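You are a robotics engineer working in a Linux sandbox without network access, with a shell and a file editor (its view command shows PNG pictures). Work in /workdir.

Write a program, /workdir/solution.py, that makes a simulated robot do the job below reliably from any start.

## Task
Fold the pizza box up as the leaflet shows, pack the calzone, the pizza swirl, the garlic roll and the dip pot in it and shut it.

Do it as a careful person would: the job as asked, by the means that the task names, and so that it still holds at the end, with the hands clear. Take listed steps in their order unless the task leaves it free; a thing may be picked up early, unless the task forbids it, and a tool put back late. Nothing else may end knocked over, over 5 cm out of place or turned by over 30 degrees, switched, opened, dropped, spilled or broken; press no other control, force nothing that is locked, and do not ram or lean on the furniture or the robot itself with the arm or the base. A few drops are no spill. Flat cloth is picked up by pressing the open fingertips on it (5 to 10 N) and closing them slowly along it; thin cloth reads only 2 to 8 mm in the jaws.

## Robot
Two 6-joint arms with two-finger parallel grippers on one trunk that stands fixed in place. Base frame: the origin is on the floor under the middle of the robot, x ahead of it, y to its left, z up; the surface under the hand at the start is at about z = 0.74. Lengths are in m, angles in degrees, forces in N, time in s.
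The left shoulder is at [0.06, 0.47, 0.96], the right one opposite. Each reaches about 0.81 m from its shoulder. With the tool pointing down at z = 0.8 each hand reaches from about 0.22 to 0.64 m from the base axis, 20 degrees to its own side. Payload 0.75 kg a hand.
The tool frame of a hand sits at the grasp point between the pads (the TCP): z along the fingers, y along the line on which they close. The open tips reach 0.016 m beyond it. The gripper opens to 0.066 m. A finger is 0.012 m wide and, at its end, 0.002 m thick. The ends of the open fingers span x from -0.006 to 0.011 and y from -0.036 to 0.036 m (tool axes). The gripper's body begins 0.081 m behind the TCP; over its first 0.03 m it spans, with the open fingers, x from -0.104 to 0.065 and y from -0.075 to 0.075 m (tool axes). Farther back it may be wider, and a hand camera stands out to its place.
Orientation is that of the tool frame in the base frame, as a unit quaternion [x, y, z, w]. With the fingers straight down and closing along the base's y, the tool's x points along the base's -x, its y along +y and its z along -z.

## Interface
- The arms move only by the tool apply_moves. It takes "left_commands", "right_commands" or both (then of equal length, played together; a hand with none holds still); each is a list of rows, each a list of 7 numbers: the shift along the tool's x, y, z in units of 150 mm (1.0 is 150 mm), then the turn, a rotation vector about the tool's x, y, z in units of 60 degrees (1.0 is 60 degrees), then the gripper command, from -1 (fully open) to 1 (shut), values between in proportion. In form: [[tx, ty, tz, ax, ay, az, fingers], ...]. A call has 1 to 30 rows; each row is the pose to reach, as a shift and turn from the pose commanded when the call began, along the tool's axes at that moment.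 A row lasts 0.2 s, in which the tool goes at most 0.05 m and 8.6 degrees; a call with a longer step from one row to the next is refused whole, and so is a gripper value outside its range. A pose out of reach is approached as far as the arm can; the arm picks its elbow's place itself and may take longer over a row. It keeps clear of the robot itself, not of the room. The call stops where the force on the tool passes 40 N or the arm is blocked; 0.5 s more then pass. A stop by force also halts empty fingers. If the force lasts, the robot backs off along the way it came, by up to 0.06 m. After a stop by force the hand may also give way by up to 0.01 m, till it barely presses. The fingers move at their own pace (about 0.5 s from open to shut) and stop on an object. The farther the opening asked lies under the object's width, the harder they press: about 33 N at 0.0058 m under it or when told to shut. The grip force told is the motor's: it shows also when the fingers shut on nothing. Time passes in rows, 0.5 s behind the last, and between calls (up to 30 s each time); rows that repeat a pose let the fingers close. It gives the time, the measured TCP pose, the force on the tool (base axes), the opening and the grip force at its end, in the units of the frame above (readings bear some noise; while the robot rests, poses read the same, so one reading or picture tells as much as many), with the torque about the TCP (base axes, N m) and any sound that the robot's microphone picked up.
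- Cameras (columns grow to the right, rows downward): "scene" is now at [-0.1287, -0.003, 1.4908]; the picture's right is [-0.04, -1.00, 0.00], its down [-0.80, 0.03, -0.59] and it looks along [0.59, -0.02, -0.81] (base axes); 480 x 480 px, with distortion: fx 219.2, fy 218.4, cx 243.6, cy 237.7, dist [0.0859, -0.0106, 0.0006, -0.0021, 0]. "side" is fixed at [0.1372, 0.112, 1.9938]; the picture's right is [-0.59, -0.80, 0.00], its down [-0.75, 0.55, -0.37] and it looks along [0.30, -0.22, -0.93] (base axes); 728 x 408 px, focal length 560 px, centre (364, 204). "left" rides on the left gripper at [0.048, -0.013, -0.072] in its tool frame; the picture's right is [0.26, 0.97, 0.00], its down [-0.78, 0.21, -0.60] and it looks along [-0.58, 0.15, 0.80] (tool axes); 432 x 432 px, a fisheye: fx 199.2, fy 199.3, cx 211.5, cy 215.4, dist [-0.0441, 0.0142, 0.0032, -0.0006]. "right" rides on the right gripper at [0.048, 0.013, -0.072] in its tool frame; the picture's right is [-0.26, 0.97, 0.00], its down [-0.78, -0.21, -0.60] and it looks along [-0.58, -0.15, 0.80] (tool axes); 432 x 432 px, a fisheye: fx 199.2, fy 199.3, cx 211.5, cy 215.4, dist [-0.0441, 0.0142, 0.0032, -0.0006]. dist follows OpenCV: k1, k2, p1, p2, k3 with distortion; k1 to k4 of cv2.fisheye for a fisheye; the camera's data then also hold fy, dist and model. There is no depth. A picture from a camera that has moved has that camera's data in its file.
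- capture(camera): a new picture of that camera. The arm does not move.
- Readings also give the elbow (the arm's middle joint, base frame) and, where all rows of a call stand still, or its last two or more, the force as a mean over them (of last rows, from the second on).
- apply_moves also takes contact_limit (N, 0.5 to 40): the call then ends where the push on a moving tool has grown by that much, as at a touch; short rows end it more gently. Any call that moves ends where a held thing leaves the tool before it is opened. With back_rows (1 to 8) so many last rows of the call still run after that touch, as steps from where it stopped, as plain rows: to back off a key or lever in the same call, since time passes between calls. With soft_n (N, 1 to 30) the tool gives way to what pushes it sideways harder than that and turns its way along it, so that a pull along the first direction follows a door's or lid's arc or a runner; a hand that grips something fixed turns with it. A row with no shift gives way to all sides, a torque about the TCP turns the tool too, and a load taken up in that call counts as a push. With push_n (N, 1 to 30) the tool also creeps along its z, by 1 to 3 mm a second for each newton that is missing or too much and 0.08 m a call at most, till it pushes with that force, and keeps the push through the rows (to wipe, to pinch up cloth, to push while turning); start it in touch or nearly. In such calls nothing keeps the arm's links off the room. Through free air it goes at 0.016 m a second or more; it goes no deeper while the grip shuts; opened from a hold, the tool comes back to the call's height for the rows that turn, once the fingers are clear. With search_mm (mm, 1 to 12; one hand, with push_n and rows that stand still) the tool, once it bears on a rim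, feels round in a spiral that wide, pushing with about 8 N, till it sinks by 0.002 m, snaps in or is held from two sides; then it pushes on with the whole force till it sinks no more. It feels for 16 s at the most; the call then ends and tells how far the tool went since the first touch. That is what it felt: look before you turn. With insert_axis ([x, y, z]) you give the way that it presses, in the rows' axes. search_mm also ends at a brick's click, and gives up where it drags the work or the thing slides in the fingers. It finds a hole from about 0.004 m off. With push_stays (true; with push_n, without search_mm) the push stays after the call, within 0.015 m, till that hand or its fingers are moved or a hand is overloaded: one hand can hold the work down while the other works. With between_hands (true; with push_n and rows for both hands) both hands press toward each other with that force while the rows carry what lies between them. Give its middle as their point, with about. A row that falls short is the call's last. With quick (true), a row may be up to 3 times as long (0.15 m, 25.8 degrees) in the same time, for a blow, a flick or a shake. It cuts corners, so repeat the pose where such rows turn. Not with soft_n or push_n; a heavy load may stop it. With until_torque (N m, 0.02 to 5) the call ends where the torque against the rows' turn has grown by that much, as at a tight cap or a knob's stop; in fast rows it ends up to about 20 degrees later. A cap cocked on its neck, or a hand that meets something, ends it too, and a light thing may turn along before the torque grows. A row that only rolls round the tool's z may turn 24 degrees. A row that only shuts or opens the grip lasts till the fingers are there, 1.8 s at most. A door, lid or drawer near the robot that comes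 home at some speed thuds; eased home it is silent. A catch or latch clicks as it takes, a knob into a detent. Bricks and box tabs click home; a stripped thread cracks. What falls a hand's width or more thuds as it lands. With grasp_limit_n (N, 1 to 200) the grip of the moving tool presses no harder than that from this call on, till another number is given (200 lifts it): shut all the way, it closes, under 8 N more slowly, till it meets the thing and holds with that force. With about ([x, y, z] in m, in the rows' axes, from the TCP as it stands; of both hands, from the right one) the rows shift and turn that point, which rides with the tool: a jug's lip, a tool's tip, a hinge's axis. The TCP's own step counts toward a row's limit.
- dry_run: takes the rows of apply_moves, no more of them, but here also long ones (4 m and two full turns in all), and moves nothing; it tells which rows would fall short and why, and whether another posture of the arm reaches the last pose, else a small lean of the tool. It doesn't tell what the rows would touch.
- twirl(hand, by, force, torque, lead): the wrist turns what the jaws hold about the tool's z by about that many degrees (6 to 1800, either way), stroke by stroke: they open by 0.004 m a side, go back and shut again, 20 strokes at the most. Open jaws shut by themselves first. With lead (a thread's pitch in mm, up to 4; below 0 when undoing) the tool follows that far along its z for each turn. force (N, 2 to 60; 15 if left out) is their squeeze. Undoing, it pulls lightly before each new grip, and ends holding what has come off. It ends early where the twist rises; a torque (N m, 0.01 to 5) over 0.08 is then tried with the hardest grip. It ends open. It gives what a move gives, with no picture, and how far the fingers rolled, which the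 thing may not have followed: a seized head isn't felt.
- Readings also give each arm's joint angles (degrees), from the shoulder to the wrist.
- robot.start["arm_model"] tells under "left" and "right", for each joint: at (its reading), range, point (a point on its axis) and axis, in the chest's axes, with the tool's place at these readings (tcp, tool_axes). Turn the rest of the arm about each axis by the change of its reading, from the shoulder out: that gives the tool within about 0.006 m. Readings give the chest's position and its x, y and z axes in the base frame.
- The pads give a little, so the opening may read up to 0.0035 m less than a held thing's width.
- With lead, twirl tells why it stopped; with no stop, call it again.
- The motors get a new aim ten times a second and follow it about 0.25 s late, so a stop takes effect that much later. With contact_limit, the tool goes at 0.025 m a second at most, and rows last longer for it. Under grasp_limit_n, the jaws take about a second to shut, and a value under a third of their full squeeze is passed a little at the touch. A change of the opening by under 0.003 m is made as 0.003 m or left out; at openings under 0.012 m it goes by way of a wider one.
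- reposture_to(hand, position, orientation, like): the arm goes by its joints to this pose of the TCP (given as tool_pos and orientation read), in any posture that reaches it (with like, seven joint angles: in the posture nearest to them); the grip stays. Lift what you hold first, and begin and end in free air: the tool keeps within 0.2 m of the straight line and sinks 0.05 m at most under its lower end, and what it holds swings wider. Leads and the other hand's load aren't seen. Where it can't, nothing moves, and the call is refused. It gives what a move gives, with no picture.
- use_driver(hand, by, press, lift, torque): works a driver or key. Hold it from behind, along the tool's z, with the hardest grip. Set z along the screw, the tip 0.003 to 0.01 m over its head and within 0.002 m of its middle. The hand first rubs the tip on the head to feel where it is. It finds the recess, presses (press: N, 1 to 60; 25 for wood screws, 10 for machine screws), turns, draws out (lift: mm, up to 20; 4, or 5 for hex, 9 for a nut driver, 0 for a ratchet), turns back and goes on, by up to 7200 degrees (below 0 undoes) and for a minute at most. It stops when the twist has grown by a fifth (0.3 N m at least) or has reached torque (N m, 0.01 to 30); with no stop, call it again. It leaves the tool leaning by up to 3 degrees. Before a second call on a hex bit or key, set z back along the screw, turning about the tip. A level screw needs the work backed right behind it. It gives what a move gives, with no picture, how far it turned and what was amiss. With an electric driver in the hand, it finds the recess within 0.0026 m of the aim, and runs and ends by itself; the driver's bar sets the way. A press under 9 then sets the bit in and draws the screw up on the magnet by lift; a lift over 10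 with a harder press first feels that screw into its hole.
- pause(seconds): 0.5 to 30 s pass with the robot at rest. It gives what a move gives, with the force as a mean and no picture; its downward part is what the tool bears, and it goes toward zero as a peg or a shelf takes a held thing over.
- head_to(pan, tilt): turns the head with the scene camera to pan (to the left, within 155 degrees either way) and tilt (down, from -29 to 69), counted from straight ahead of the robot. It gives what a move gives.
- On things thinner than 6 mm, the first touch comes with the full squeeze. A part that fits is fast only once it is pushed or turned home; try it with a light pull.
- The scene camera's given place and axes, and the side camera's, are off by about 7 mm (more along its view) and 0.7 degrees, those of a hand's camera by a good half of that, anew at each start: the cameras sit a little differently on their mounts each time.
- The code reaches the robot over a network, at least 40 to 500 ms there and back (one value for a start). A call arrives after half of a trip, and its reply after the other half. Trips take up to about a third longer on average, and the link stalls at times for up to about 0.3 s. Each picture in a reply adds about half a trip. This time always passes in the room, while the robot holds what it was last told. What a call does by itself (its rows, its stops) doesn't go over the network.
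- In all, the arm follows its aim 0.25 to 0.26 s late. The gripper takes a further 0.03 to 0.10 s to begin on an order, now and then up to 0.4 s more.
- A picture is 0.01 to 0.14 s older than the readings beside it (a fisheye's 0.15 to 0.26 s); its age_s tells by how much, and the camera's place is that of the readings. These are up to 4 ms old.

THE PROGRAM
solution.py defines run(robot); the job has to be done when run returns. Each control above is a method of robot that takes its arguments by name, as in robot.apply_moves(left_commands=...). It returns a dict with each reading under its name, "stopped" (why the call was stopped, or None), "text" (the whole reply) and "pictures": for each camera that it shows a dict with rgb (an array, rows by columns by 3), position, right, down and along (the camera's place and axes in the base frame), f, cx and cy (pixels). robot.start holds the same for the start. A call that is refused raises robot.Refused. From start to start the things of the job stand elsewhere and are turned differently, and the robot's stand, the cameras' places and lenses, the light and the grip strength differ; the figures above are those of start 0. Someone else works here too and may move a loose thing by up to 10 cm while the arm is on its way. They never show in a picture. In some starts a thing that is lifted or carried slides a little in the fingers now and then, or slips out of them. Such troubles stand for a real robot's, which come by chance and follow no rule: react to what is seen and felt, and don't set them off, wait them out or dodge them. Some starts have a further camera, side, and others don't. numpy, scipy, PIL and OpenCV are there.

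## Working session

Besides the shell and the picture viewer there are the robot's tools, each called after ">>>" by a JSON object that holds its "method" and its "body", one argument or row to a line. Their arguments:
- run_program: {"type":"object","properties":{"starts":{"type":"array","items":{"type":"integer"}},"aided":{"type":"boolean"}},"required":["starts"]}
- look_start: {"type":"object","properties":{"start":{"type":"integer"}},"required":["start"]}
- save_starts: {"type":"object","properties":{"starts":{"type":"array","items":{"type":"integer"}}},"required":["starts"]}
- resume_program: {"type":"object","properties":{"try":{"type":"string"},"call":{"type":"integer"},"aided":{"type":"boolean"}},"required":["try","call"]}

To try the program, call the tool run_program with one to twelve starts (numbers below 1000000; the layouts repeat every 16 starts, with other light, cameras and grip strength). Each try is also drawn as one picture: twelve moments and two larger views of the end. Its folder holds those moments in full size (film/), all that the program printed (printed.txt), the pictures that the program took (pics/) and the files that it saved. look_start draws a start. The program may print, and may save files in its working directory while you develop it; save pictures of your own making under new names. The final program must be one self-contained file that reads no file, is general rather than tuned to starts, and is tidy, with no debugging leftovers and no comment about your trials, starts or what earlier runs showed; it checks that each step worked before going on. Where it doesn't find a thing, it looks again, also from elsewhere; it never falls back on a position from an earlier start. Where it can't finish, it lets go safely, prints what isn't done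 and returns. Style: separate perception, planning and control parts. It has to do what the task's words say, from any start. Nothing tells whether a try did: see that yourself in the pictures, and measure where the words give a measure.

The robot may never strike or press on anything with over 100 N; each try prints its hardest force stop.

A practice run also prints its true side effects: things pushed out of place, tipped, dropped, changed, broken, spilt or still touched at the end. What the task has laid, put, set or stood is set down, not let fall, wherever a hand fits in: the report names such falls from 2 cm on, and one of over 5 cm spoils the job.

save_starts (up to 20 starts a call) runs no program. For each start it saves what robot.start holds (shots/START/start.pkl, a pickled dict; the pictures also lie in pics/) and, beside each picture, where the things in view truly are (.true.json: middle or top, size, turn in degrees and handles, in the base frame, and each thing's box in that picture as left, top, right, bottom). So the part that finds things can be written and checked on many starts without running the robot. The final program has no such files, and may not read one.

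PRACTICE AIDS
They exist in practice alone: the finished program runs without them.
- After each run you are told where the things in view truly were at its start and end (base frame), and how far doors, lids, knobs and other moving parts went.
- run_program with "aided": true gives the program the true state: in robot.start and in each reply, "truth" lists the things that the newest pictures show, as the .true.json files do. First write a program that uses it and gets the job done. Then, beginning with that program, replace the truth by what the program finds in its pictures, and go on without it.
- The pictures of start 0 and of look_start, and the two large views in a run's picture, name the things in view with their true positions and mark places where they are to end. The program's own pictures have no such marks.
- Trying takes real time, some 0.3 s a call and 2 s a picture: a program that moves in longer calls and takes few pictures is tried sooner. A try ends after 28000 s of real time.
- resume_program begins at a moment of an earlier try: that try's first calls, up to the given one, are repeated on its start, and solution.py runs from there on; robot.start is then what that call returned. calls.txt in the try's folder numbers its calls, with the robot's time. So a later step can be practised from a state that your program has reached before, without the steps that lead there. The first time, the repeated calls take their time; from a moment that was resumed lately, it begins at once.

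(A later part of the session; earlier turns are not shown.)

```bash
cd /workdir; cat src/job.py
```

```text
from control import *

# ---------------------------------------------------------------------------
# Control: moving about, looking, and shifting the box
# ---------------------------------------------------------------------------


class Workplace:
    """The two arms, what is known of the room and the box, and the moves that every step needs."""

    def __init__(self, robot):
        self.robot = robot
        self.arms = self.left, self.right = Arm(robot, "left"), Arm(robot, "right")
        self.box = self.room = self.planner = self.eye = None
        self.food, self.filled = {}, False
        self.doubts, self.misses = {}, 0

    def parking(self, arm):
        return Aim.tip_at(np.array([330, 490 * np.sign(arm.shoulder[1]), TABLE + 280]), DOWN, OPEN)

    def scene(self):
        picture = self.robot.capture(camera="scene")["pictures"]["scene"]
        return View(picture, self.eye or stated_frame(picture))

    def discover(self):
        """Find the blank and the room with the scene camera."""
        for pan, tilt in ((-12, 54), (0, 48), (-25, 58)):
            self.robot.head_to(pan=pan, tilt=tilt)
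            self.eye = None
            view = self.scene()
            self.box = find_blank(view)
            count, share = support(self.box, [view])
            if count > 150 and share > 0.6:
                self.room = survey(view, self.box)
                self.planner = Planner(self.room, [arm.shoulder for arm in self.arms])
                return view
        raise Failure("the flat box is not in sight")

    def prepare(self):
        """Survey the table, and calibrate the arms and the cameras on the flat blank."""
        for arm in self.arms:
            self.park(arm)
        for _ in range(3):
            self.discover()
            shots = []
            for arm in self.arms:
                shots.append([])
                for aim in calibration_poses(arm, self.box, self.room):
                    self.travel(arm, aim)
                    arm.learn()
                    shots[-1].append(arm.shoot())
                self.park(arm)
            view = self.scene()
            if norm(find_blank(view).place - self.box.place) > 4:
                continue
            fits, blank, agreeing = calibrate(shots, self.box)
            if agreeing >= 0.7:
                for arm, fit in zip(self.arms, fits):
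                    arm.calibrate(*fit)
                view.frame = blank.frame @ self.box.frame.inverse() @ view.frame
                resect(view, blank, [10] * 3 + [0.7] * 3)
                self.box, self.eye = blank, view.frame
                self.room = self.planner.room = survey(view, blank)
                return
        raise Failure("the cameras' pictures of the blank do not agree")

    def travel(self, arm, aim):
        """Fly to an aim, by way of higher points where the direct way is not clear."""
        def raised(end, height):
            return end.shifted(Z * max(0, TABLE + height - end.frame.p[2])).opened(aim.width)

        needed, best = min(25, self.planner.headroom([arm.aim, aim], self.box).min() - 5), (-np.inf, None)
        routes = [[]] + [[raised(arm.aim, height), raised(aim, height)] for height in (140, 210, 290)]
        for route in routes + [[route[0], self.parking(arm).opened(aim.width), route[1]] for route in routes[1:]]:
            path, angles = [], [arm.wanted]
            for point in route + [aim]:
                leg = arm.flight(point, angles[-1])
                if leg is None:
                    break
                path, angles = path + leg[0], angles + leg[1]
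            else:
                best = max(best, (self.planner.headroom(path, self.box).min(), (path, angles[1:])), key=lambda way: way[0])
                if best[0] >= needed:
                    break
        if best[0] < min(needed, 0):
            raise Failure(f"the {arm.name} arm has no clear way to {np.round(aim.frame.p)}")
        arm.play(*best[1], 0)
        arm.realign()

    def park(self, arm):
        if self.planner is None:
            arm.fly(self.parking(arm))
        elif norm(arm.aim.frame.p - self.parking(arm).frame.p) > 30:
            self.travel(arm, self.parking(arm))

    def withdraw(self, arm):
        """Let go of whatever the hand holds or presses, and back out along the fingers."""
        arm.engaged = False
        if norm(arm.aim.frame.p - self.parking(arm).frame.p) < 30:
            return
        squeezing = 1 < arm.width < 20 or arm.width > arm.aim.width + 2
        arm.restart(arm.aim.width, arm.commanded)
        with suppress(Failure):
            arm.move(arm.aim.opened(min(OPEN, arm.width + 16 * squeezing)), hold=3)
        for way in ([arm.aim.backed(30), arm.aim.backed(60).shifted(Z * 30)], [arm.aim.shifted(Z * 70)]):
            with suppress(Failure):
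                return arm.move(*way)

    def clear(self):
        """Both hands off the work and out of the scene camera's way."""
        for arm in self.arms:
            self.withdraw(arm)
        for arm in self.arms:
            with suppress(Failure):
                self.park(arm)

    def look(self, views):
        """Update the box from pictures. Where it is not in them, doubt the creases seen last, find it from the head and fail."""
        least = 0.62 - 0.04 * min(self.misses, 3)
        found = track(self.box, views, False, least) or track(self.box, views, True, least)
        if found is None:
            self.clear()
            self.box, self.misses = self.box.loosened(self.doubts | self.box.unsure), self.misses + 1
            self.box = self.box.at((track(self.box, [self.scene()], wide=True) or self.box).place)
            raise Failure("the box is not where it was")
        self.box, self.doubts, self.misses = found, self.box.unsure or self.doubts, 0

    def make_way(self, arm):
        for other in self.arms:
            if other is not arm and not other.engaged:
                self.park(other)

    def inspect(self, name):
        """See from above how far a crease is folded, if that is not known."""
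        if name in self.box.unsure:
            self.make_way(self.right)
            views = []
            for aim in overviews(self.right, self.box, name):
                self.travel(self.right, aim)
                views.append(self.right.view())
            self.look(views)

    def approach(self, arm, kind, name=None, work=None, hover=lambda plan: plan.hover()):
        """Get the box to a place that suits a manoeuvre and the hand over it; the manoeuvre, from a fresh look."""
        work = [(kind, name)] if work is None else work
        for enough in (12, 6, 0, -10, -15):
            self.station(work)
            self.make_way(arm)
            self.travel(arm, hover(self.planner.manoeuvre(kind, name, self.box)))
            arm.learn()
            before = self.box
            self.look([arm.view()])
            if norm((self.box.place - before.place) * [1, 1, 3]) < 45 and self.better_place(work, enough) is None:
                return self.planner.manoeuvre(kind, name, self.box)
        raise Failure("the box does not stay where it is needed")

    def handle(self, goal):
        """The raised side by which the box is best taken to a place, or None."""
        ends = np.array([self.box.place, goal.place])
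        margins = {name: self.planner.margins(Straddle, name, self.box, ends).min(1).max()
                   for name in SIDES if self.box.angles[name] > 65}
        return max(margins, key=margins.get) if max(margins.values(), default=-np.inf) > -10 else None

    def better_place(self, work, enough=12, held=False):
        """The box at a place that suits the work clearly better than its own, unless that leaves enough margin.

        A box that cannot be held by a side is not turned, nor moved at all once there is food in it.
        """
        margin = self.planner.rate(work, self.box, self.box.place[None])[0] if work else np.inf
        if margin < enough - 15 * self.filled:
            goal, best = self.planner.best_place(work, self.box)
            if not held and self.handle(goal) is None:
                if self.filled:
                    return None
                goal, best = self.planner.best_place(work, self.box, may_turn=False)
            if best > margin + (3 if held else 7) and norm((goal.place - self.box.place) * [1, 1, 3]) > 10:
                return goal
        return None

    def station(self, work):
        """Move the box if the work cannot well be done where it is."""
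        goal = self.better_place(work)
        if goal is None:
            return
        self.unhold()
        side = self.handle(goal)
        if side:
            self.approach(self.right, Straddle, side, work=[])
            self.carry(self.planner.manoeuvre(Straddle, side, self.box, goal), goal)
            self.right.move(self.right.aim.shifted(-Z * 3))
            self.unpinch()
        else:
            self.slide(self.approach(self.right, Slide, work=[]), goal)

    def carry(self, grip, goal):
        """Take the box by a side and draw it to a place."""
        self.pinch(grip, 20, 0)
        self.right.reach(self.right.aim.shifted(Z * 3), type(grip)(goal, grip.option, grip.name).gripping(90, 20).shifted(Z * 3))
        self.box = goal

    def slide(self, plan, goal):
        """Drag the box to a place, going on by as much as the hand stays behind."""
        arm, press = self.right, -Z * 21
        arm.reach(plan.aim().shifted(Z * 8))
        arm.move(plan.aim(), plan.aim().pushing(press), step=3, hold=3)
        hold, place = arm.frame.inverse() @ plan.box.frame, goal.place
        for _ in range(3):
            arm.move(Slide(goal.at(place), 0).aim().pushing(press), step=8, swing=3, hold=2)
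            self.box = self.box.at(Box(arm.frame @ hold).place)
            place = place + goal.place - self.box.place
        there = Slide(self.box, 0).aim()
        arm.move(there.pushing(press), there, there.shifted(Z * 5), there.shifted(Z * 100))

    def pinch(self, grip, depth, lean):
        """Take a raised flap between the right hand's fingers, whose squeeze brings it in line with them."""
        arm, before, angle = self.right, self.box, self.box.angles[grip.name]

        def around(angle, inner=0.0, outer=0.0):
            width = CARD + depth * sin(abs(90 + lean - angle)) + inner + outer
            aim = grip.on_flap(angle, grip.length - depth, lean, width, -1)
            return aim.shifted(-inner * grip.outer * aim.frame.R[:, 1])

        wide, shut = around(angle, 10, 10 + 0.4 * max(0, 90 - angle)), around(angle).opened(0)
        self.box = before.loosened({grip.name: (1, 106)})
        arm.reach(wide.backed(depth + 15))
        arm.reach(wide, step=12)
        arm.move(around(angle, 5, 5), shut, shut, shut, around(90 + lean).opened(0), step=5, hold=2, grasp_limit_n=200)
        if arm.sensed("finger_force") < 15:
            arm.grip(14, 3)
            arm.grip(0, 5)
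        self.check_pinch()
        self.box, arm.engaged = before, True

    def check_pinch(self):
        if not 0.8 < self.right.width < 7:
            raise Failure("the right hand does not hold the card")

    def unpinch(self):
        self.right.move(self.right.aim.opened(24), hold=4)
        self.right.move(self.right.aim.backed(60))
        self.right.engaged = False

    def hold(self, aim, press):
        """Keep the box in place with the left hand's shut fingers."""
        self.travel(self.left, aim.shifted(Z * 80))
        self.left.reach(aim.shifted(Z * 8))
        self.left.move(aim, aim.pushing(-Z * press), step=3, hold=2)
        self.left.engaged = True

    def unhold(self):
        if self.left.engaged:
            self.left.move(self.left.aim.shifted(Z * 3), self.left.aim.shifted(Z * 80))
            self.left.engaged = False


# ---------------------------------------------------------------------------
# Control: the steps of the job
# ---------------------------------------------------------------------------

FRONT = {"front wall": (0, 99), "curl": (0, 96)}
LID = {"back wall": (0, 96), "lid": (0, 96), "flap": (-30, 120)}
LID_OPEN = {"back wall": (21, 66), "lid": (-15, 39)}
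LID_AJAR = {"back wall": (24, 96), "lid": (2, 98), "flap": (53, 98)}


class Job(Workplace):
    """Each step looks at what is there, does what is still missing and looks again."""

    def span(self, plan, angle):
        """Set the inner fingertip down firmly and close the outer one on the flap's edge; the pivot's place and the press.

        A flat flap is first nudged up, as far as its crease's friction keeps it, for a deeper hold.
        """
        arm, reach, flat = self.right, plan.reach(angle), isinstance(plan, Prise)
        inside = min(20, OPEN - 3.5 - reach)
        width, floor = min(reach + inside + 5, OPEN), reach - 8 if angle < 24 else 14
        level, share = (-atan2(CARD, width), 0.3) if flat else (-1.5, 0)
        arm.reach(plan.standing(inside, level, width, 12 + plan.length * sin(angle)))
        arm.reach(plan.standing(inside, level, width, 6), step=10)
        arm.move(plan.standing(inside, level, width), plan.standing(inside, level, width, -1, -Z * 22, share), step=3, hold=3)
        force = -Z * 22 * np.clip(27 / max(arm.force[2], 1), 0.9, 1.6)
        if flat:
            arm.move(replace(plan.standing(inside, level, width, -1, force, share), width=floor), hold=5, grasp_limit_n=9)
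            arm.move(replace(plan.standing(inside, level + 2, arm.width, -1, force), width=floor), swing=1)
            arm.move(replace(plan.standing(inside, level + 2.3, arm.width, -1, force), width=width), hold=3)
            arm.move(plan.standing(inside, level, width, -1, force, share), hold=2)
            force += Z * min(0, arm.contact_force()[2] - 21)
        arm.move(replace(plan.standing(inside, level, width, -1, force, share), width=floor), hold=5, grasp_limit_n=min(plan.GRIP, 11))
        return min(inside, -plan.crease.inverse()(arm.tip(-plan.outer))[0]), force

    def lever(self, plan):
        """With the inner fingertip as the pivot, draw the flap's edge up on the outer one.

        The grip eases off as the hand leans, so that the pivot does not slide. An upright hand gives way to any twist.
        """
        arm, angle = self.right, self.box.angles[plan.name]
        self.box = self.box.loosened({plan.name: (0, min(angle + 54, 100))})
        inside, force = self.span(plan, angle)
        width, floor, push, twist = arm.width, arm.aim.width, plan.crease.R[:, 0] * plan.PUSH, 0.0
        force -= push / 2
        with suppress(Failure):
            for lean in plan.LEANS:
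                grip = min(plan.GRIP, float(np.interp(lean, [-1, 2, 5, 13, 18, 24, 30], [11, 16, 19, 19, 14, 8, 7])))
                stance = plan.standing(inside, lean, width, -1, force).twisting(twist)
                arm.move(replace(stance, width=floor), swing=2, hold=0, grasp_limit_n=grip)
                excess = arm.contact_force() - push - Z * np.interp(lean, [11, 30], [plan.PRESS, 16])
                force += np.clip([0.4 * excess[0], 0.4 * excess[1], max(excess[2], norm(arm.force) - 33)], -8, 8)
< truncated lines 308-435 >
...m(*key).pushing(-Z * 12 * (key[1] > 90)), step=6, swing=3, hold=3, grasp_limit_n=200)
            keys = keys[-2:]
        else:
            before, under = plan.entry()
            arm.reach(before.shifted(Z * 80), before)
            arm.move(under, step=8)
            keys = [key for key in keys if key[0] > min(wall + 3, 74)]
        for key in keys:
            arm.move(plan.aim(*key), step=6, swing=3, grasp_limit_n=200)
            arm.settle(1, 2.5)
        self.squeeze(Seat(self.box, 0))

    def squeeze(self, plan):
        """Close the inner wall up, then draw it down and ease the grip, so that the tabs sink into their slots."""
        arm = self.left
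        arm.move(plan.around(35), step=5)
        arm.settle(3, 2.5)
        shut = plan.around(9).opened(0)
        arm.move(plan.around(22), shut.pushing(-Z * 4), step=3, hold=8, grasp_limit_n=200)
        for _ in range(4):
            if arm.width > 9.5:
                arm.wait(5)
        for rise in (0, 10, 14):
            if rise:
                arm.move(shut.opened(arm.width + 7), hold=3, grasp_limit_n=200)
                arm.move(arm.aim.shifted(Z * rise), shut.shifted(Z * rise), step=5, hold=5)
            arm.move(shut.shifted(Z * (rise - 2)).pushing(-Z * (16 + rise / 2)), hold=15)
            arm.move(shut.shifted(Z * (rise - 2)).pushing(-Z * (8 + rise / 2)), hold=20, grasp_limit_n=8)
            if self.tabs_home():
                break
        if arm.width < 13:
            self.box = self.box.folded(front_wall=90, wall_top=78, inner_wall=101, **dict.fromkeys(EARS[2:], 90))
        arm.move(arm.aim.opened(30 if self.front_closed() else OPEN), hold=4, grasp_limit_n=200)
        arm.move(arm.aim.shifted(Z * 100))

    def seat_tabs(self, plan):
        """Press on the rolled wall, harder and harder, until both tabs have clicked."""
        arm, seat = self.right, plan.on_top()
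        self.box = self.box.loosened(FRONT)
        self.travel(arm, seat.shifted(Z * 60))
        arm.reach(seat.shifted(Z * 7))
        for press in (10, 16, 22, 28):
            if not self.tabs_home() and norm(arm.force) < 26 and arm.tip()[2] > TABLE + 42:
                arm.move(seat.pushing(-Z * press), step=4, hold=4)
        arm.move(seat, seat.shifted(Z * 60), step=15)

    def tabs_home(self):
        return self.left.clicks + self.right.clicks >= 2

    def fold_front(self):
        """Raise the front wall, roll the inner wall over the ears and press its tabs home."""
        left, right = self.arms
        self.unhold()
        for _ in range(9):
            if self.tabs_home():
                self.box, self.doubts = self.box.folded(front_wall=90, wall_top=82, inner_wall=97), {}
                return
            if self.front_closed():
                self.seat_tabs(self.approach(right, Seat))
                continue
            self.inspect("front wall")
            kind = Scoop if self.box.angles["front wall"] < 33 else RollOver
            work = [(kind, None)]
            grip = self.approach(right, Handle, "near side", work if self.better_place([(Handle, "near side")]) else [])
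            self.carry(grip, self.better_place(work, Planner.AMPLE, held=True) or self.box)
            held = Handle(self.box).held()
            right.move(held, held.pushing(-Z * 8), hold=2)
            self.check_pinch()
            plan = self.approach(left, kind, work=[])
            self.box = self.box.loosened(FRONT)
            if kind is Scoop:
                self.scoop(plan, held)
            else:
                self.roll_over(plan)
            self.unpinch()
        raise Failure("the front wall's tabs do not click home")

    def approach_lid(self, kind, name, work):
        """With the left hand holding the base down, get the right one ready for a manoeuvre on the lid."""
        unsure = self.box.unsure
        self.station(work)
        if not self.left.engaged:
            self.hold(self.approach(self.left, kind, name, work, lambda plan: plan.hold().shifted(Z * 120)).hold(), 12)
        self.box = self.box.loosened(unsure)
        return self.approach(self.right, kind, name, [])

    def swing_lid(self, plan):
        """Take the lid by its flap and lead it through the keys of a manoeuvre."""
        keys = [plan.start()] + plan.KEYS[1:]
        self.pinch(Straddle(self.box, 0, "flap"), plan.DEPTH, keys[0][2] - 90)
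        self.box = self.box.folded(back_wall=42, lid=14).loosened(LID)
        for before, key in zip(keys, keys[1:]):
            self.right.move(*[plan.aim(*step[:3]) for step in np.linspace(before, key, 9)[1:]])
            self.check_pinch()
            if key[3]:
                self.right.wait(key[3])
        flap = keys[-1][2]
        self.box = self.box.folded(flap=flap, **dict.fromkeys(EARS[:2], 90)).loosened(LID_OPEN | {"flap": (flap - 21, flap + 24)})
        self.unpinch()

    def raise_lid(self):
        """Crease the back wall and the lid, so that the lid stands open."""
        for _ in range(3):
            if "lid" in self.box.unsure:
                self.travel(self.right, LidLift(self.box, 0).hover())
                self.look([self.right.view(), self.scene()])
            if self.box.raised() > 40 and self.box.angles["flap"] < 25:
                return
            if self.box.raised() < 12:
                self.prise("flap")
            self.swing_lid(self.approach_lid(LidLift, None, [(LidLift, None)]))
        raise Failure("the lid does not stay up")

    def fold_wing(self, name):
        """Roll a wing of the raised lid far enough in for it to spring back square."""
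        arm, work = self.right, [(Wing, other) for other in WINGS[WINGS.index(name):]] + [(FlapFold, None)]
        for enough in (84, 84, 80, 76):
            plan = self.approach_lid(Wing, name, work)
            start = self.box.angles[name]
            if start >= enough:
                return
            self.box = self.box.loosened(LID_OPEN | {name: (start - 12, 106)})
            arm.reach(plan.aim(start, 46).backed(45))
            arm.reach(plan.aim(start, 46), step=12)
            arm.move(plan.aim(start, 0), hold=5, grasp_limit_n=200)
            self.check_pinch()
            arm.move(*[plan.aim(angle, 0) for angle in np.linspace(start, plan.GOAL, 25)[1:]], swing=8)
            arm.wait(30)
            arm.move(*[plan.aim(angle, 0) for angle in np.linspace(plan.GOAL, 88, 10)[1:]], swing=8)
            self.box = self.box.folded(**{name: 88}).loosened({name: (55, 106)})
            self.unpinch()
        raise Failure(f"the {name} does not stay turned in")

    def fold_flap(self):
        for enough in (62, 62, 55):
            plan = self.approach_lid(FlapFold, None, [(FlapFold, None)])
            if self.box.angles["flap"] >= enough:
                self.unhold()
                return self.park(self.right)
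            self.swing_lid(plan)
        raise Failure("the flap does not stay turned in")

    def see_food(self, view, middle, reach):
        """Update where the food lies; the pieces that the view shows."""
        seen = find_foods(view, self.room, middle, reach, self.food)
        self.food |= seen
        return seen

    def seek(self, food):
        """Look for a piece of food from above the board, the box and the table round them."""
        board, box = self.room.board_frame, self.box.frame
        for point in (board([-60, 0, 0]), board([70, 0, 0]), (board.p + box.p) / 2, box([0, 40, 0]),
                      board([-150, 0, 0]), board([170, 0, 0]), board([0, 90, 0]), board([100, -130, 0])):
            self.travel(self.left, lookout(self.left, point))
            if food in self.see_food(self.left.view(), point, 190):
                return
        raise Failure(f"the {food} is not in sight")

    def in_box(self, food):
        return np.abs(self.box.frame.inverse()(self.food[food].p)[:2]).max() < 80

    def lies_ready(self, food, plan):
        """Whether a piece of food is seen right under the open fingers."""
        seen = find_foods(self.left.view(), self.room, plan.place.p, 60, {food: plan.place})
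        return food in seen and norm(seen[food].p - plan.place.p) < 12

    def go_over(self, food):
        """Bring the left fingers just over a piece of food that is seen to stay where it is; the way to take it."""
        arm = self.left
        for attempt in range(6):
            if food not in self.food:
                self.seek(food)
            before = self.food[food]
            self.travel(arm, self.planner.picking(food, self.food, self.box).hover())
            arm.learn()
            if food not in self.see_food(arm.view(), before.p, 130):
                self.seek(food)
            if norm(self.food[food].p - before.p) < 15:
                plan = self.planner.picking(food, self.food, self.box)
                self.travel(arm, plan.hover())
                arm.reach(plan.aim().backed(35))
                if attempt > 2 or self.lies_ready(food, plan):
                    return plan
                arm.move(plan.hover())
        raise Failure(f"the {food} does not stay where it is seen")

    def carry_food(self, plan, goal):
        """Take a piece of food to a goal, or else put it back; whether it was in the fingers all the way."""
        arm = self.left
        arm.reach(plan.aim(), step=12)
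        arm.grip(0, 9, grasp_limit_n=4)
        if not self.loaded():
            return self.release()
        try:
            arm.move(plan.aim().shifted(Z * (TABLE + 67 - plan.place.p[2])).opened(0), step=15)
            return self.set_down(goal)
        except Failure:
            self.set_down(plan.aim())
            raise

    def loaded(self):
        return self.left.width > 25

    def set_down(self, goal):
        arm = self.left
        if self.loaded():
            self.travel(arm, goal.shifted(Z * 63).opened(0))
        if self.loaded():
            arm.reach(goal.shifted(Z * 11).opened(0), step=15)
            arm.reach(goal.opened(0), step=6)
        return self.release()

    def release(self):
        """Open the left hand a little and raise it; whether it held anything."""
        arm, held = self.left, self.loaded()
        arm.grip(min(arm.width + 11, OPEN) if held else 50)
        arm.move(arm.aim.shifted(Z * 25), arm.aim.shifted(Z * 80), step=15)
        return held

    def pack(self, food):
        """Bring a piece of food to its slot; one that lies off its slot in the box is moved if the fingers fit round it."""
        for attempt in range(6):
            slots = self.approach(self.left, Packing, work=[(Packing, None), (Closing, None)])
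            self.see_food(self.left.view(), self.box.frame.p, 110)
            if food not in self.food:
                self.seek(food)
            if self.in_box(food) and (attempt > 3 or norm(self.food[food].p - slots.slot(food).p) < 22
                                      or self.planner.picking(food, self.food, self.box).margin < 0):
                return
            plan = self.go_over(food)
            del self.food[food]
            self.filled = True
            if self.carry_food(plan, slots.aim(food, plan.hold)):
                self.food[food] = slots.slot(food)
        raise Failure(f"the {food} does not get into the box")

    def shut(self):
        for _ in range(4):
            if "lid" not in self.box.unsure:
                self.close_lid()
            self.clear()
            self.box = self.box.folded(back_wall=88, lid=92, flap=87).loosened(LID_AJAR)
            self.look([self.scene()])
            if self.box.raised() > 173:
                return
        raise Failure("the lid does not stay shut")

    def close_lid(self):
        """Push the lid over, tuck its flap in behind the front wall and press it home."""
        left, right = self.arms
        plan = self.approach(left, Closing)
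        wall, lid = self.box.angles["back wall"], self.box.angles["lid"]
        forward = self.box.frame.R[:, 1]
        self.hold(plan.hold(), 12)
        self.box = self.box.loosened(LID_AJAR)
        way = [plan.on_lid(angle, lid) for angle in np.linspace(wall, 90, 9)]
        self.travel(right, way[0].shifted(-forward * 70 + Z * 40))
        right.reach(way[0].shifted(-forward * 40))
        right.move(*way, *[plan.on_lid(90, angle) for angle in np.linspace(lid, 45, 5)[1:]])
        left.move(left.aim.shifted(Z * 4), left.aim.shifted(forward * 60 + Z * 60))
        left.engaged = False
        right.move(*[plan.on_lid(90, angle) for angle in (52, 60, 68)])
        right.rest()
        self.box = self.box.folded(back_wall=90, lid=67, flap=74).loosened({"lid": (55, 79), "flap": (53, 98)})
        left.reach(plan.corner(69, 74, 8, 62).shifted(forward * 40 + Z * 70))
        self.look([left.view()])
        plan, self.box = Closing(self.box, 0), self.box.loosened(LID_AJAR)
        corner = plan.corner(self.box.angles["lid"] + 2, 74, 8, 62)
        left.reach(corner.shifted(forward * 3 + Z * 15))
        left.reach(corner, step=6)
        left.rest()
        right.move(right.aim.shifted(Z * 10 - forward * 10), plan.backstop(30, 40), plan.backstop(20))
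        right.reach(plan.backstop(1), step=10)
        right.rest()
        for key in plan.TUCK:
            left.reach(plan.corner(*key), step=4, swing=3, hold=2)
        left.move(plan.corner(83, 90, 10, 45), plan.corner(84, 90, 8, 62), step=4, swing=3, hold=2)
        left.reach(plan.corner(90, 90, 8, 62), step=6, swing=3, hold=3)
        right.move(plan.backstop(25), plan.backstop(25, 100))
        left.move(left.aim.shifted(Z * 100))

    def steps(self):
        yield "survey the table", self.prepare
        for name in SIDES:
            yield f"fold up the {name}", partial(self.fold_up, name)
        for name in EARS:
            yield f"turn in the {name}", partial(self.turn_ear, name)
        yield "lock the front wall", self.fold_front
        yield "raise the lid", self.raise_lid
        for name in WINGS:
            yield f"turn in the {name}", partial(self.fold_wing, name)
        yield "turn in the flap", self.fold_flap
        for food in Packing.SLOTS:
            yield f"pack the {food}", partial(self.pack, food)
        yield "shut the lid", self.shut

    def attempt(self, step, tries=4):
        """Do a step, clearing the hands and starting it again where it fails; the last trouble, or None."""
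        for _ in range(tries):
            try:
                return step()
            except (Failure, self.robot.Refused) as error:
                trouble = error
            self.clear()
        return trouble


def run(robot):
    job = Job(robot)
    steps = list(job.steps())
    for number, (_, step) in enumerate(steps):
        trouble = job.attempt(step)
        if trouble:
            print(f"Stopped because {trouble}. Not done: {', '.join(label for label, _ in steps[number:])}.")
            return
    job.clear()
    print("The box is folded, packed and shut.")
```

```bash
cd /workdir; sed -n 306,438p src/job.py; cat src/expw.py src/devjob.py
```

```text
                excess = arm.contact_force() - push - Z * np.interp(lean, [11, 30], [plan.PRESS, 16])
                force += np.clip([0.4 * excess[0], 0.4 * excess[1], max(excess[2], norm(arm.force) - 33)], -8, 8)
                twist += 0.7 * (arm.sensed("torque") @ arm.frame.R[:, 2]) * (plan.option == 0)
                inside, width = inside - (width - arm.width) / 2, arm.width
                if width < floor + 1 or arm.sensed("finger_force") < 2 or abs(arm.wanted[4]) < plan.BEND + 2:
                    break
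            else:
                arm.wait(3)
        clear, width = min(inside + 4, OPEN - 3 - plan.length), min(OPEN, max(width + 12, 40))
        with suppress(Failure):
            arm.move(plan.standing(inside, lean, arm.width, 0.5), plan.standing(clear, lean, width, 2), hold=2)
        way = [plan.standing(clear, lean, width, 10), plan.standing(clear, lean / 2, width, 22 + plan.length)]
        arm.move(*way if arm.solve(way) else [arm.aim.backed(30 + plan.length)], hold=0)

    def overfold(self, name):
        arm = self.right
        self.approach(arm, Straddle, name, [])
        goal = self.better_place([(Overfold, name)], Planner.AMPLE, held=True) or self.box
        plan = self.planner.manoeuvre(Overfold, name, goal)
        grip = Overfold(self.box, plan.option, name)
        self.travel(arm, grip.hover())
        end = name.split()[0]
        nearby = {f"{end} front ear": (-60, 15), f"{end} back ear": (-60, 15), f"{end} wing": (0, 21)}
        self.box = self.box.loosened({name: (1, 106)} | nearby)
        self.pinch(grip, plan.DEPTH, -8)
        arm.move(plan.gripping(85, plan.DEPTH))
        self.box = self.box.at(goal.place)
        self.check_pinch()
        arm.move(*plan.way())
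        arm.wait(30)
        arm.move(*plan.way()[::-1])
        self.box = self.box.folded(**{name: 88}).loosened({name: (61, 106)})
        self.unpinch()

    def prise(self, name):
        """Lever a flap up until the fingers can take it."""
        for enough in [52] * 9 + [44] * 5:
            self.inspect(name)
            if self.box.angles[name] >= enough:
                return
            self.lever(self.approach(self.right, Prise if self.box.angles[name] < 12 else Lever, name))
        raise Failure(f"the {name} does not come up")

    def fold_up(self, name):
        """Fold a side so that it stays upright."""
        for enough in (84, 84, 80, 76):
            self.prise(name)
            if self.box.angles[name] >= enough:
                return
            self.overfold(name)
        raise Failure(f"the {name} does not stay upright")

    def turn_ear(self, name):
        """Turn an ear in, at a place that also suits the next ones as far as they can share one."""
        arm, work = self.right, [(Ear, other) for other in EARS[EARS.index(name):3] or [name]]
        self.inspect(name)
        for enough in (76, 76, 70, 65):
            self.station(work)
            anchor = Ear(self.box, 0, name).hold()
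            if not self.left.engaged or norm(anchor.frame.p - self.left.aim.frame.p) > 25:
                self.unhold()
                self.hold(self.approach(self.left, Ear, name, work=work, hover=lambda plan: plan.hold().shifted(Z * 90)).hold(), 10)
            angle = self.box.angles[name]
            self.box = self.box.loosened({name: (angle - 12, angle + 12) if angle < 70 else (angle - 45, 111)})
            plan = self.approach(arm, Ear, name, [], lambda plan: self.ear_hover(plan, self.ear_roll(plan)))
            start, roll = self.box.angles[name], self.ear_roll(plan)
            if start >= enough:
                return
            twist, flip = roll % 180, roll - roll % 180
            self.travel(arm, self.ear_hover(plan, roll))
            self.box = self.box.loosened({name: (-60, max(start + 6, 60))})
            arm.reach(plan.aim(start, 24, roll).shifted(Z * 24))
            arm.reach(plan.aim(start, 24, roll), step=12)
            arm.move(*[plan.aim(start + twist * s, 24 - 16 * s, roll - twist * s) for s in (0.25, 0.5, 0.75, 1)],
                     plan.aim(start + twist, 0, flip), hold=4, grasp_limit_n=200)
            self.check_pinch()
            self.box = self.box.loosened({name: (-60, 111)})
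            arm.move(*[plan.aim(a, 0, flip, 2) for a in np.linspace(start + twist, plan.goal, 28)[1:]], swing=8)
            arm.wait(4)
            self.check_pinch()
            arm.move(*[plan.aim(a, 0, flip) for a in np.linspace(plan.goal, 84, 12)[1:]], swing=8)
            self.box = self.box.folded(**{name: 84})
            self.unpinch()
        raise Failure(f"the {name} does not stay turned in")

    def ear_hover(self, plan, roll):
        return plan.aim(self.box.angles[plan.name], 24, roll).shifted(Z * 85)

    def ear_roll(self, plan):
        """The way round, and the twist at the start, with which the wrist can follow an ear all the way."""
        arm, start = self.right, self.box.angles[plan.name]
        for roll in (0, 180, 15, 195, 30, 210):
            q = arm.posture(plan.aim(start, 0, roll).frame)
            way = [plan.aim(a, 0, roll - roll % 180) for a in np.arange(start + roll % 180, plan.goal + 5, 10)]
            if q is not None and abs(q[5]) < 172 and arm.solve(way, q):
                return roll
        raise Failure(f"the wrist cannot follow the {plan.name}")

    def front_closed(self):
        return "curl" not in self.box.unsure and self.box.angles["front wall"] > 80 and self.box.angle("curl") > 80

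    def scoop(self, plan, held):
        """Crease the front wall, so that it stays off the table."""
        left, right = self.arms
        right.move(held.shifted(Z * plan.LIFT), step=12)
        self.check_pinch()
        before, under, onward = plan.way()
        left.reach(before.shifted(Z * 70), before, step=20)
        left.move(under, step=10)
        right.move(held, held.pushing(-Z * 8), step=10, hold=2)
        left.move(onward, step=8)
        self.push_front(plan, 50, 42)
        left.wait(6)
        left.move(plan.behind(65), plan.behind(40), plan.behind(40).backed(80), step=15)

    def push_front(self, plan, start, tilt):
        for wall in np.linspace(start, 90, 4):
            self.left.move(plan.behind(wall, tilt), step=6)
            self.left.settle(1, 2.5)

    def roll_over(self, plan):
        """Roll the inner wall over the ears and squeeze it up to the front wall."""
        arm, angles = self.left, self.box.angles
        keys, wall, curl = plan.KEYS, angles["front wall"], angles["wall top"] + angles["inner wall"]
        if curl > 55:
            self.travel(arm, plan.behind(wall - 10, 48).backed(70))
            arm.reach(plan.behind(wall - 10, 48).backed(20))
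            self.push_front(plan, wall - 10, 48)
            for key in plan.AGAIN:
                arm.move(plan.aim(*key).pushing(-Z * 12 * (key[1] > 90)), step=6, swing=3, hold=3, grasp_limit_n=200)
            keys = keys[-2:]
        else:
            before, under = plan.entry()
from devjob import *
class Wd(Dev):
    def brief(self):
        self.robot.capture(camera='scene') if False else None
        return ' '.join(w for w in self.robot.state().split(' box ')[0].split() if w.split('=')[0] in('BW','LID','FL','nW','fW'))+' box '+self.robot.state().split(' box ')[1]
    def unpinch(self):
        self.note('unpinch before',self.brief(),'w %.1f'%self.right.width); super().unpinch(); self.note('unpinch after',self.brief())
    def check_pinch(self):
        self.note('pinch',self.brief(),'w %.1f'%self.right.width,self.right.force.round()); super().check_pinch()
class Fr(Dev):
    def fold_front(self):
        if not hasattr(self,'once'): self.once=1; self.left.engaged=False; self.box=self.box.folded(front_wall=90,wall_top=78,inner_wall=101)
        super().fold_front()
from job import *
from aided import *
import traceback
class Dev(Job):
    def note(self,*a):
        with open('detail.txt','a') as f: print('%d t%.0f'%(self.robot.calls,self.robot.clock),*a,file=f)
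    def keep(self,kind,*data):
        with open('data.pkl','ab') as f: pickle.dump((kind,self.robot.calls,*data),f)
    def look(self,views):
        t=truebox(self.robot); cr=[n for k in self.box.unsure for n in(CURL if k=='curl' else[k])]; before=self.box
        self.keep('look',[(v.picture,v.frame) for v in views],self.box,t)
        super().look(views)
        e=self.box.place-t.place; e[2]=(e[2]+180)%360-180
        bad=norm(e*[1,1,3])>14 or any(abs(self.box.angles[n]-t.angles[n])>14 for n in cr)
        self.note('look',len(views),'at',t.place,'moved',t.place-before.place,'err',e,*['%s %.0f(%+.0f)'%(SHORT[TN.get(n,n)],t.angles[n],self.box.angles[n]-t.angles[n]) for n in cr],'BAD'*bad)
    def see_food(self,view,middle,reach):
        T={n:self.robot.truth[n] for n in FOODS if n in self.robot.truth}
        P={n:Frame(turn(Z*t['yaw']),[1000*t['centre'][0],1000*t['centre'][1],1000*t['foot_top_z'][0]]) for n,t in T.items()}
        self.keep('foods',view.picture,view.frame,middle,reach,self.room,self.box,P,T)
        seen=super().see_food(view,middle,reach)
        self.note('foods',*['%s %s e%.0f'%(n[:3],p.p.round(),norm(p.p-P[n].p) if n in P else -1) for n,p in seen.items()]); return seen
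    def lies_ready(self,food,plan):
        t=self.robot.truth[food]; r=super().lies_ready(food,plan); t=self.robot.truth[food]
        self.keep('ready',self.robot.log[-1][3]['pictures']['left'],self.left.zero,self.left.mount,food,plan,self.room,t,self.left.reply)
        self.note('ready',food,r,'off %.0f'%norm(1000*np.array(t['centre'][:2])-plan.place.p[:2])); return r
    def carry_food(self,plan,goal):
        r=super().carry_food(plan,goal)
        if not r: print('LOST',self.robot.calls)
        return r
    def lever(self,plan):
        a=truebox(self.robot); c=self.robot.calls
        try: super().lever(plan)
        finally:
            b=truebox(self.robot); top=max([0]+[t.get('now',0) for cc,n,k,r in self.robot.log if cc>c for t in r.get('truth') or [] if t['name'].endswith(TN[plan.name])])
            self.note('lever from %d %s %.0f>%.0f>%.0f'%(c,SHORT[TN[plan.name]],a.angles[plan.name],top,b.angles[plan.name]),'d %.0f %.0f %.0f'%tuple(b.place-a.place))
    def station(self,work):
        g=self.better_place(work)
        if g is not None: self.note('station',work[0][0].__name__,self.box.place,'->',g.place)
        super().station(work)
def drive(robot,resume=None,until=99,cls=Dev,fresh=False,step=None,tries=3):
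    spy=Spy(robot)
    if resume: job,first=restore(spy,'/workdir/runs/'+resume); job.__class__=cls
    else: job,first=cls(spy),0
    if fresh:
        spy.calls=fresh
        for a in job.arms: a.reply=robot.start; a.restart(a.width)
        job.box=truebox(spy)
    job.food=getattr(job,'food',{}); job.filled=getattr(job,'filled',False); job.doubts=getattr(job,'doubts',{}); job.misses=0
    for a in job.arms: a.adrift=getattr(a,'adrift',False)
    if step is not None: first=step
    try:
        for k,(label,step) in enumerate(job.steps()):
            if k<first: continue
            if k>=until: break
            for attempt in range(tries):
                try: step(); break
                except Failure as e:
                    where=[f.name for f in traceback.extract_tb(e.__traceback__)][1:4]
                    job.note('FAIL',label,e,where,spy.state()); print('FAIL',label,spy.calls,str(e)[:70],where[-1])
                    job.clear()
                    if attempt==tries-1: return
            job.note(spy.state()); job.note('done',label); checkpoint(spy,(job,k+1),str(k+1))
            if k==0 and not resume: job.keep('room',job.room,job.box,job.eye,job.scene().picture); checkpoint(spy,(job,k+1),str(k+1))
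        else: job.clear()
    except Exception: print(traceback.format_exc()[-900:])
    finally:
        spy._w=[]; spy.show('END '+label)
        spy.log=[(c,n,k,{a:b for a,b in r.items() if a not in('pictures','arm_model')}) for c,n,k,r in spy.log]; spy.save()
```

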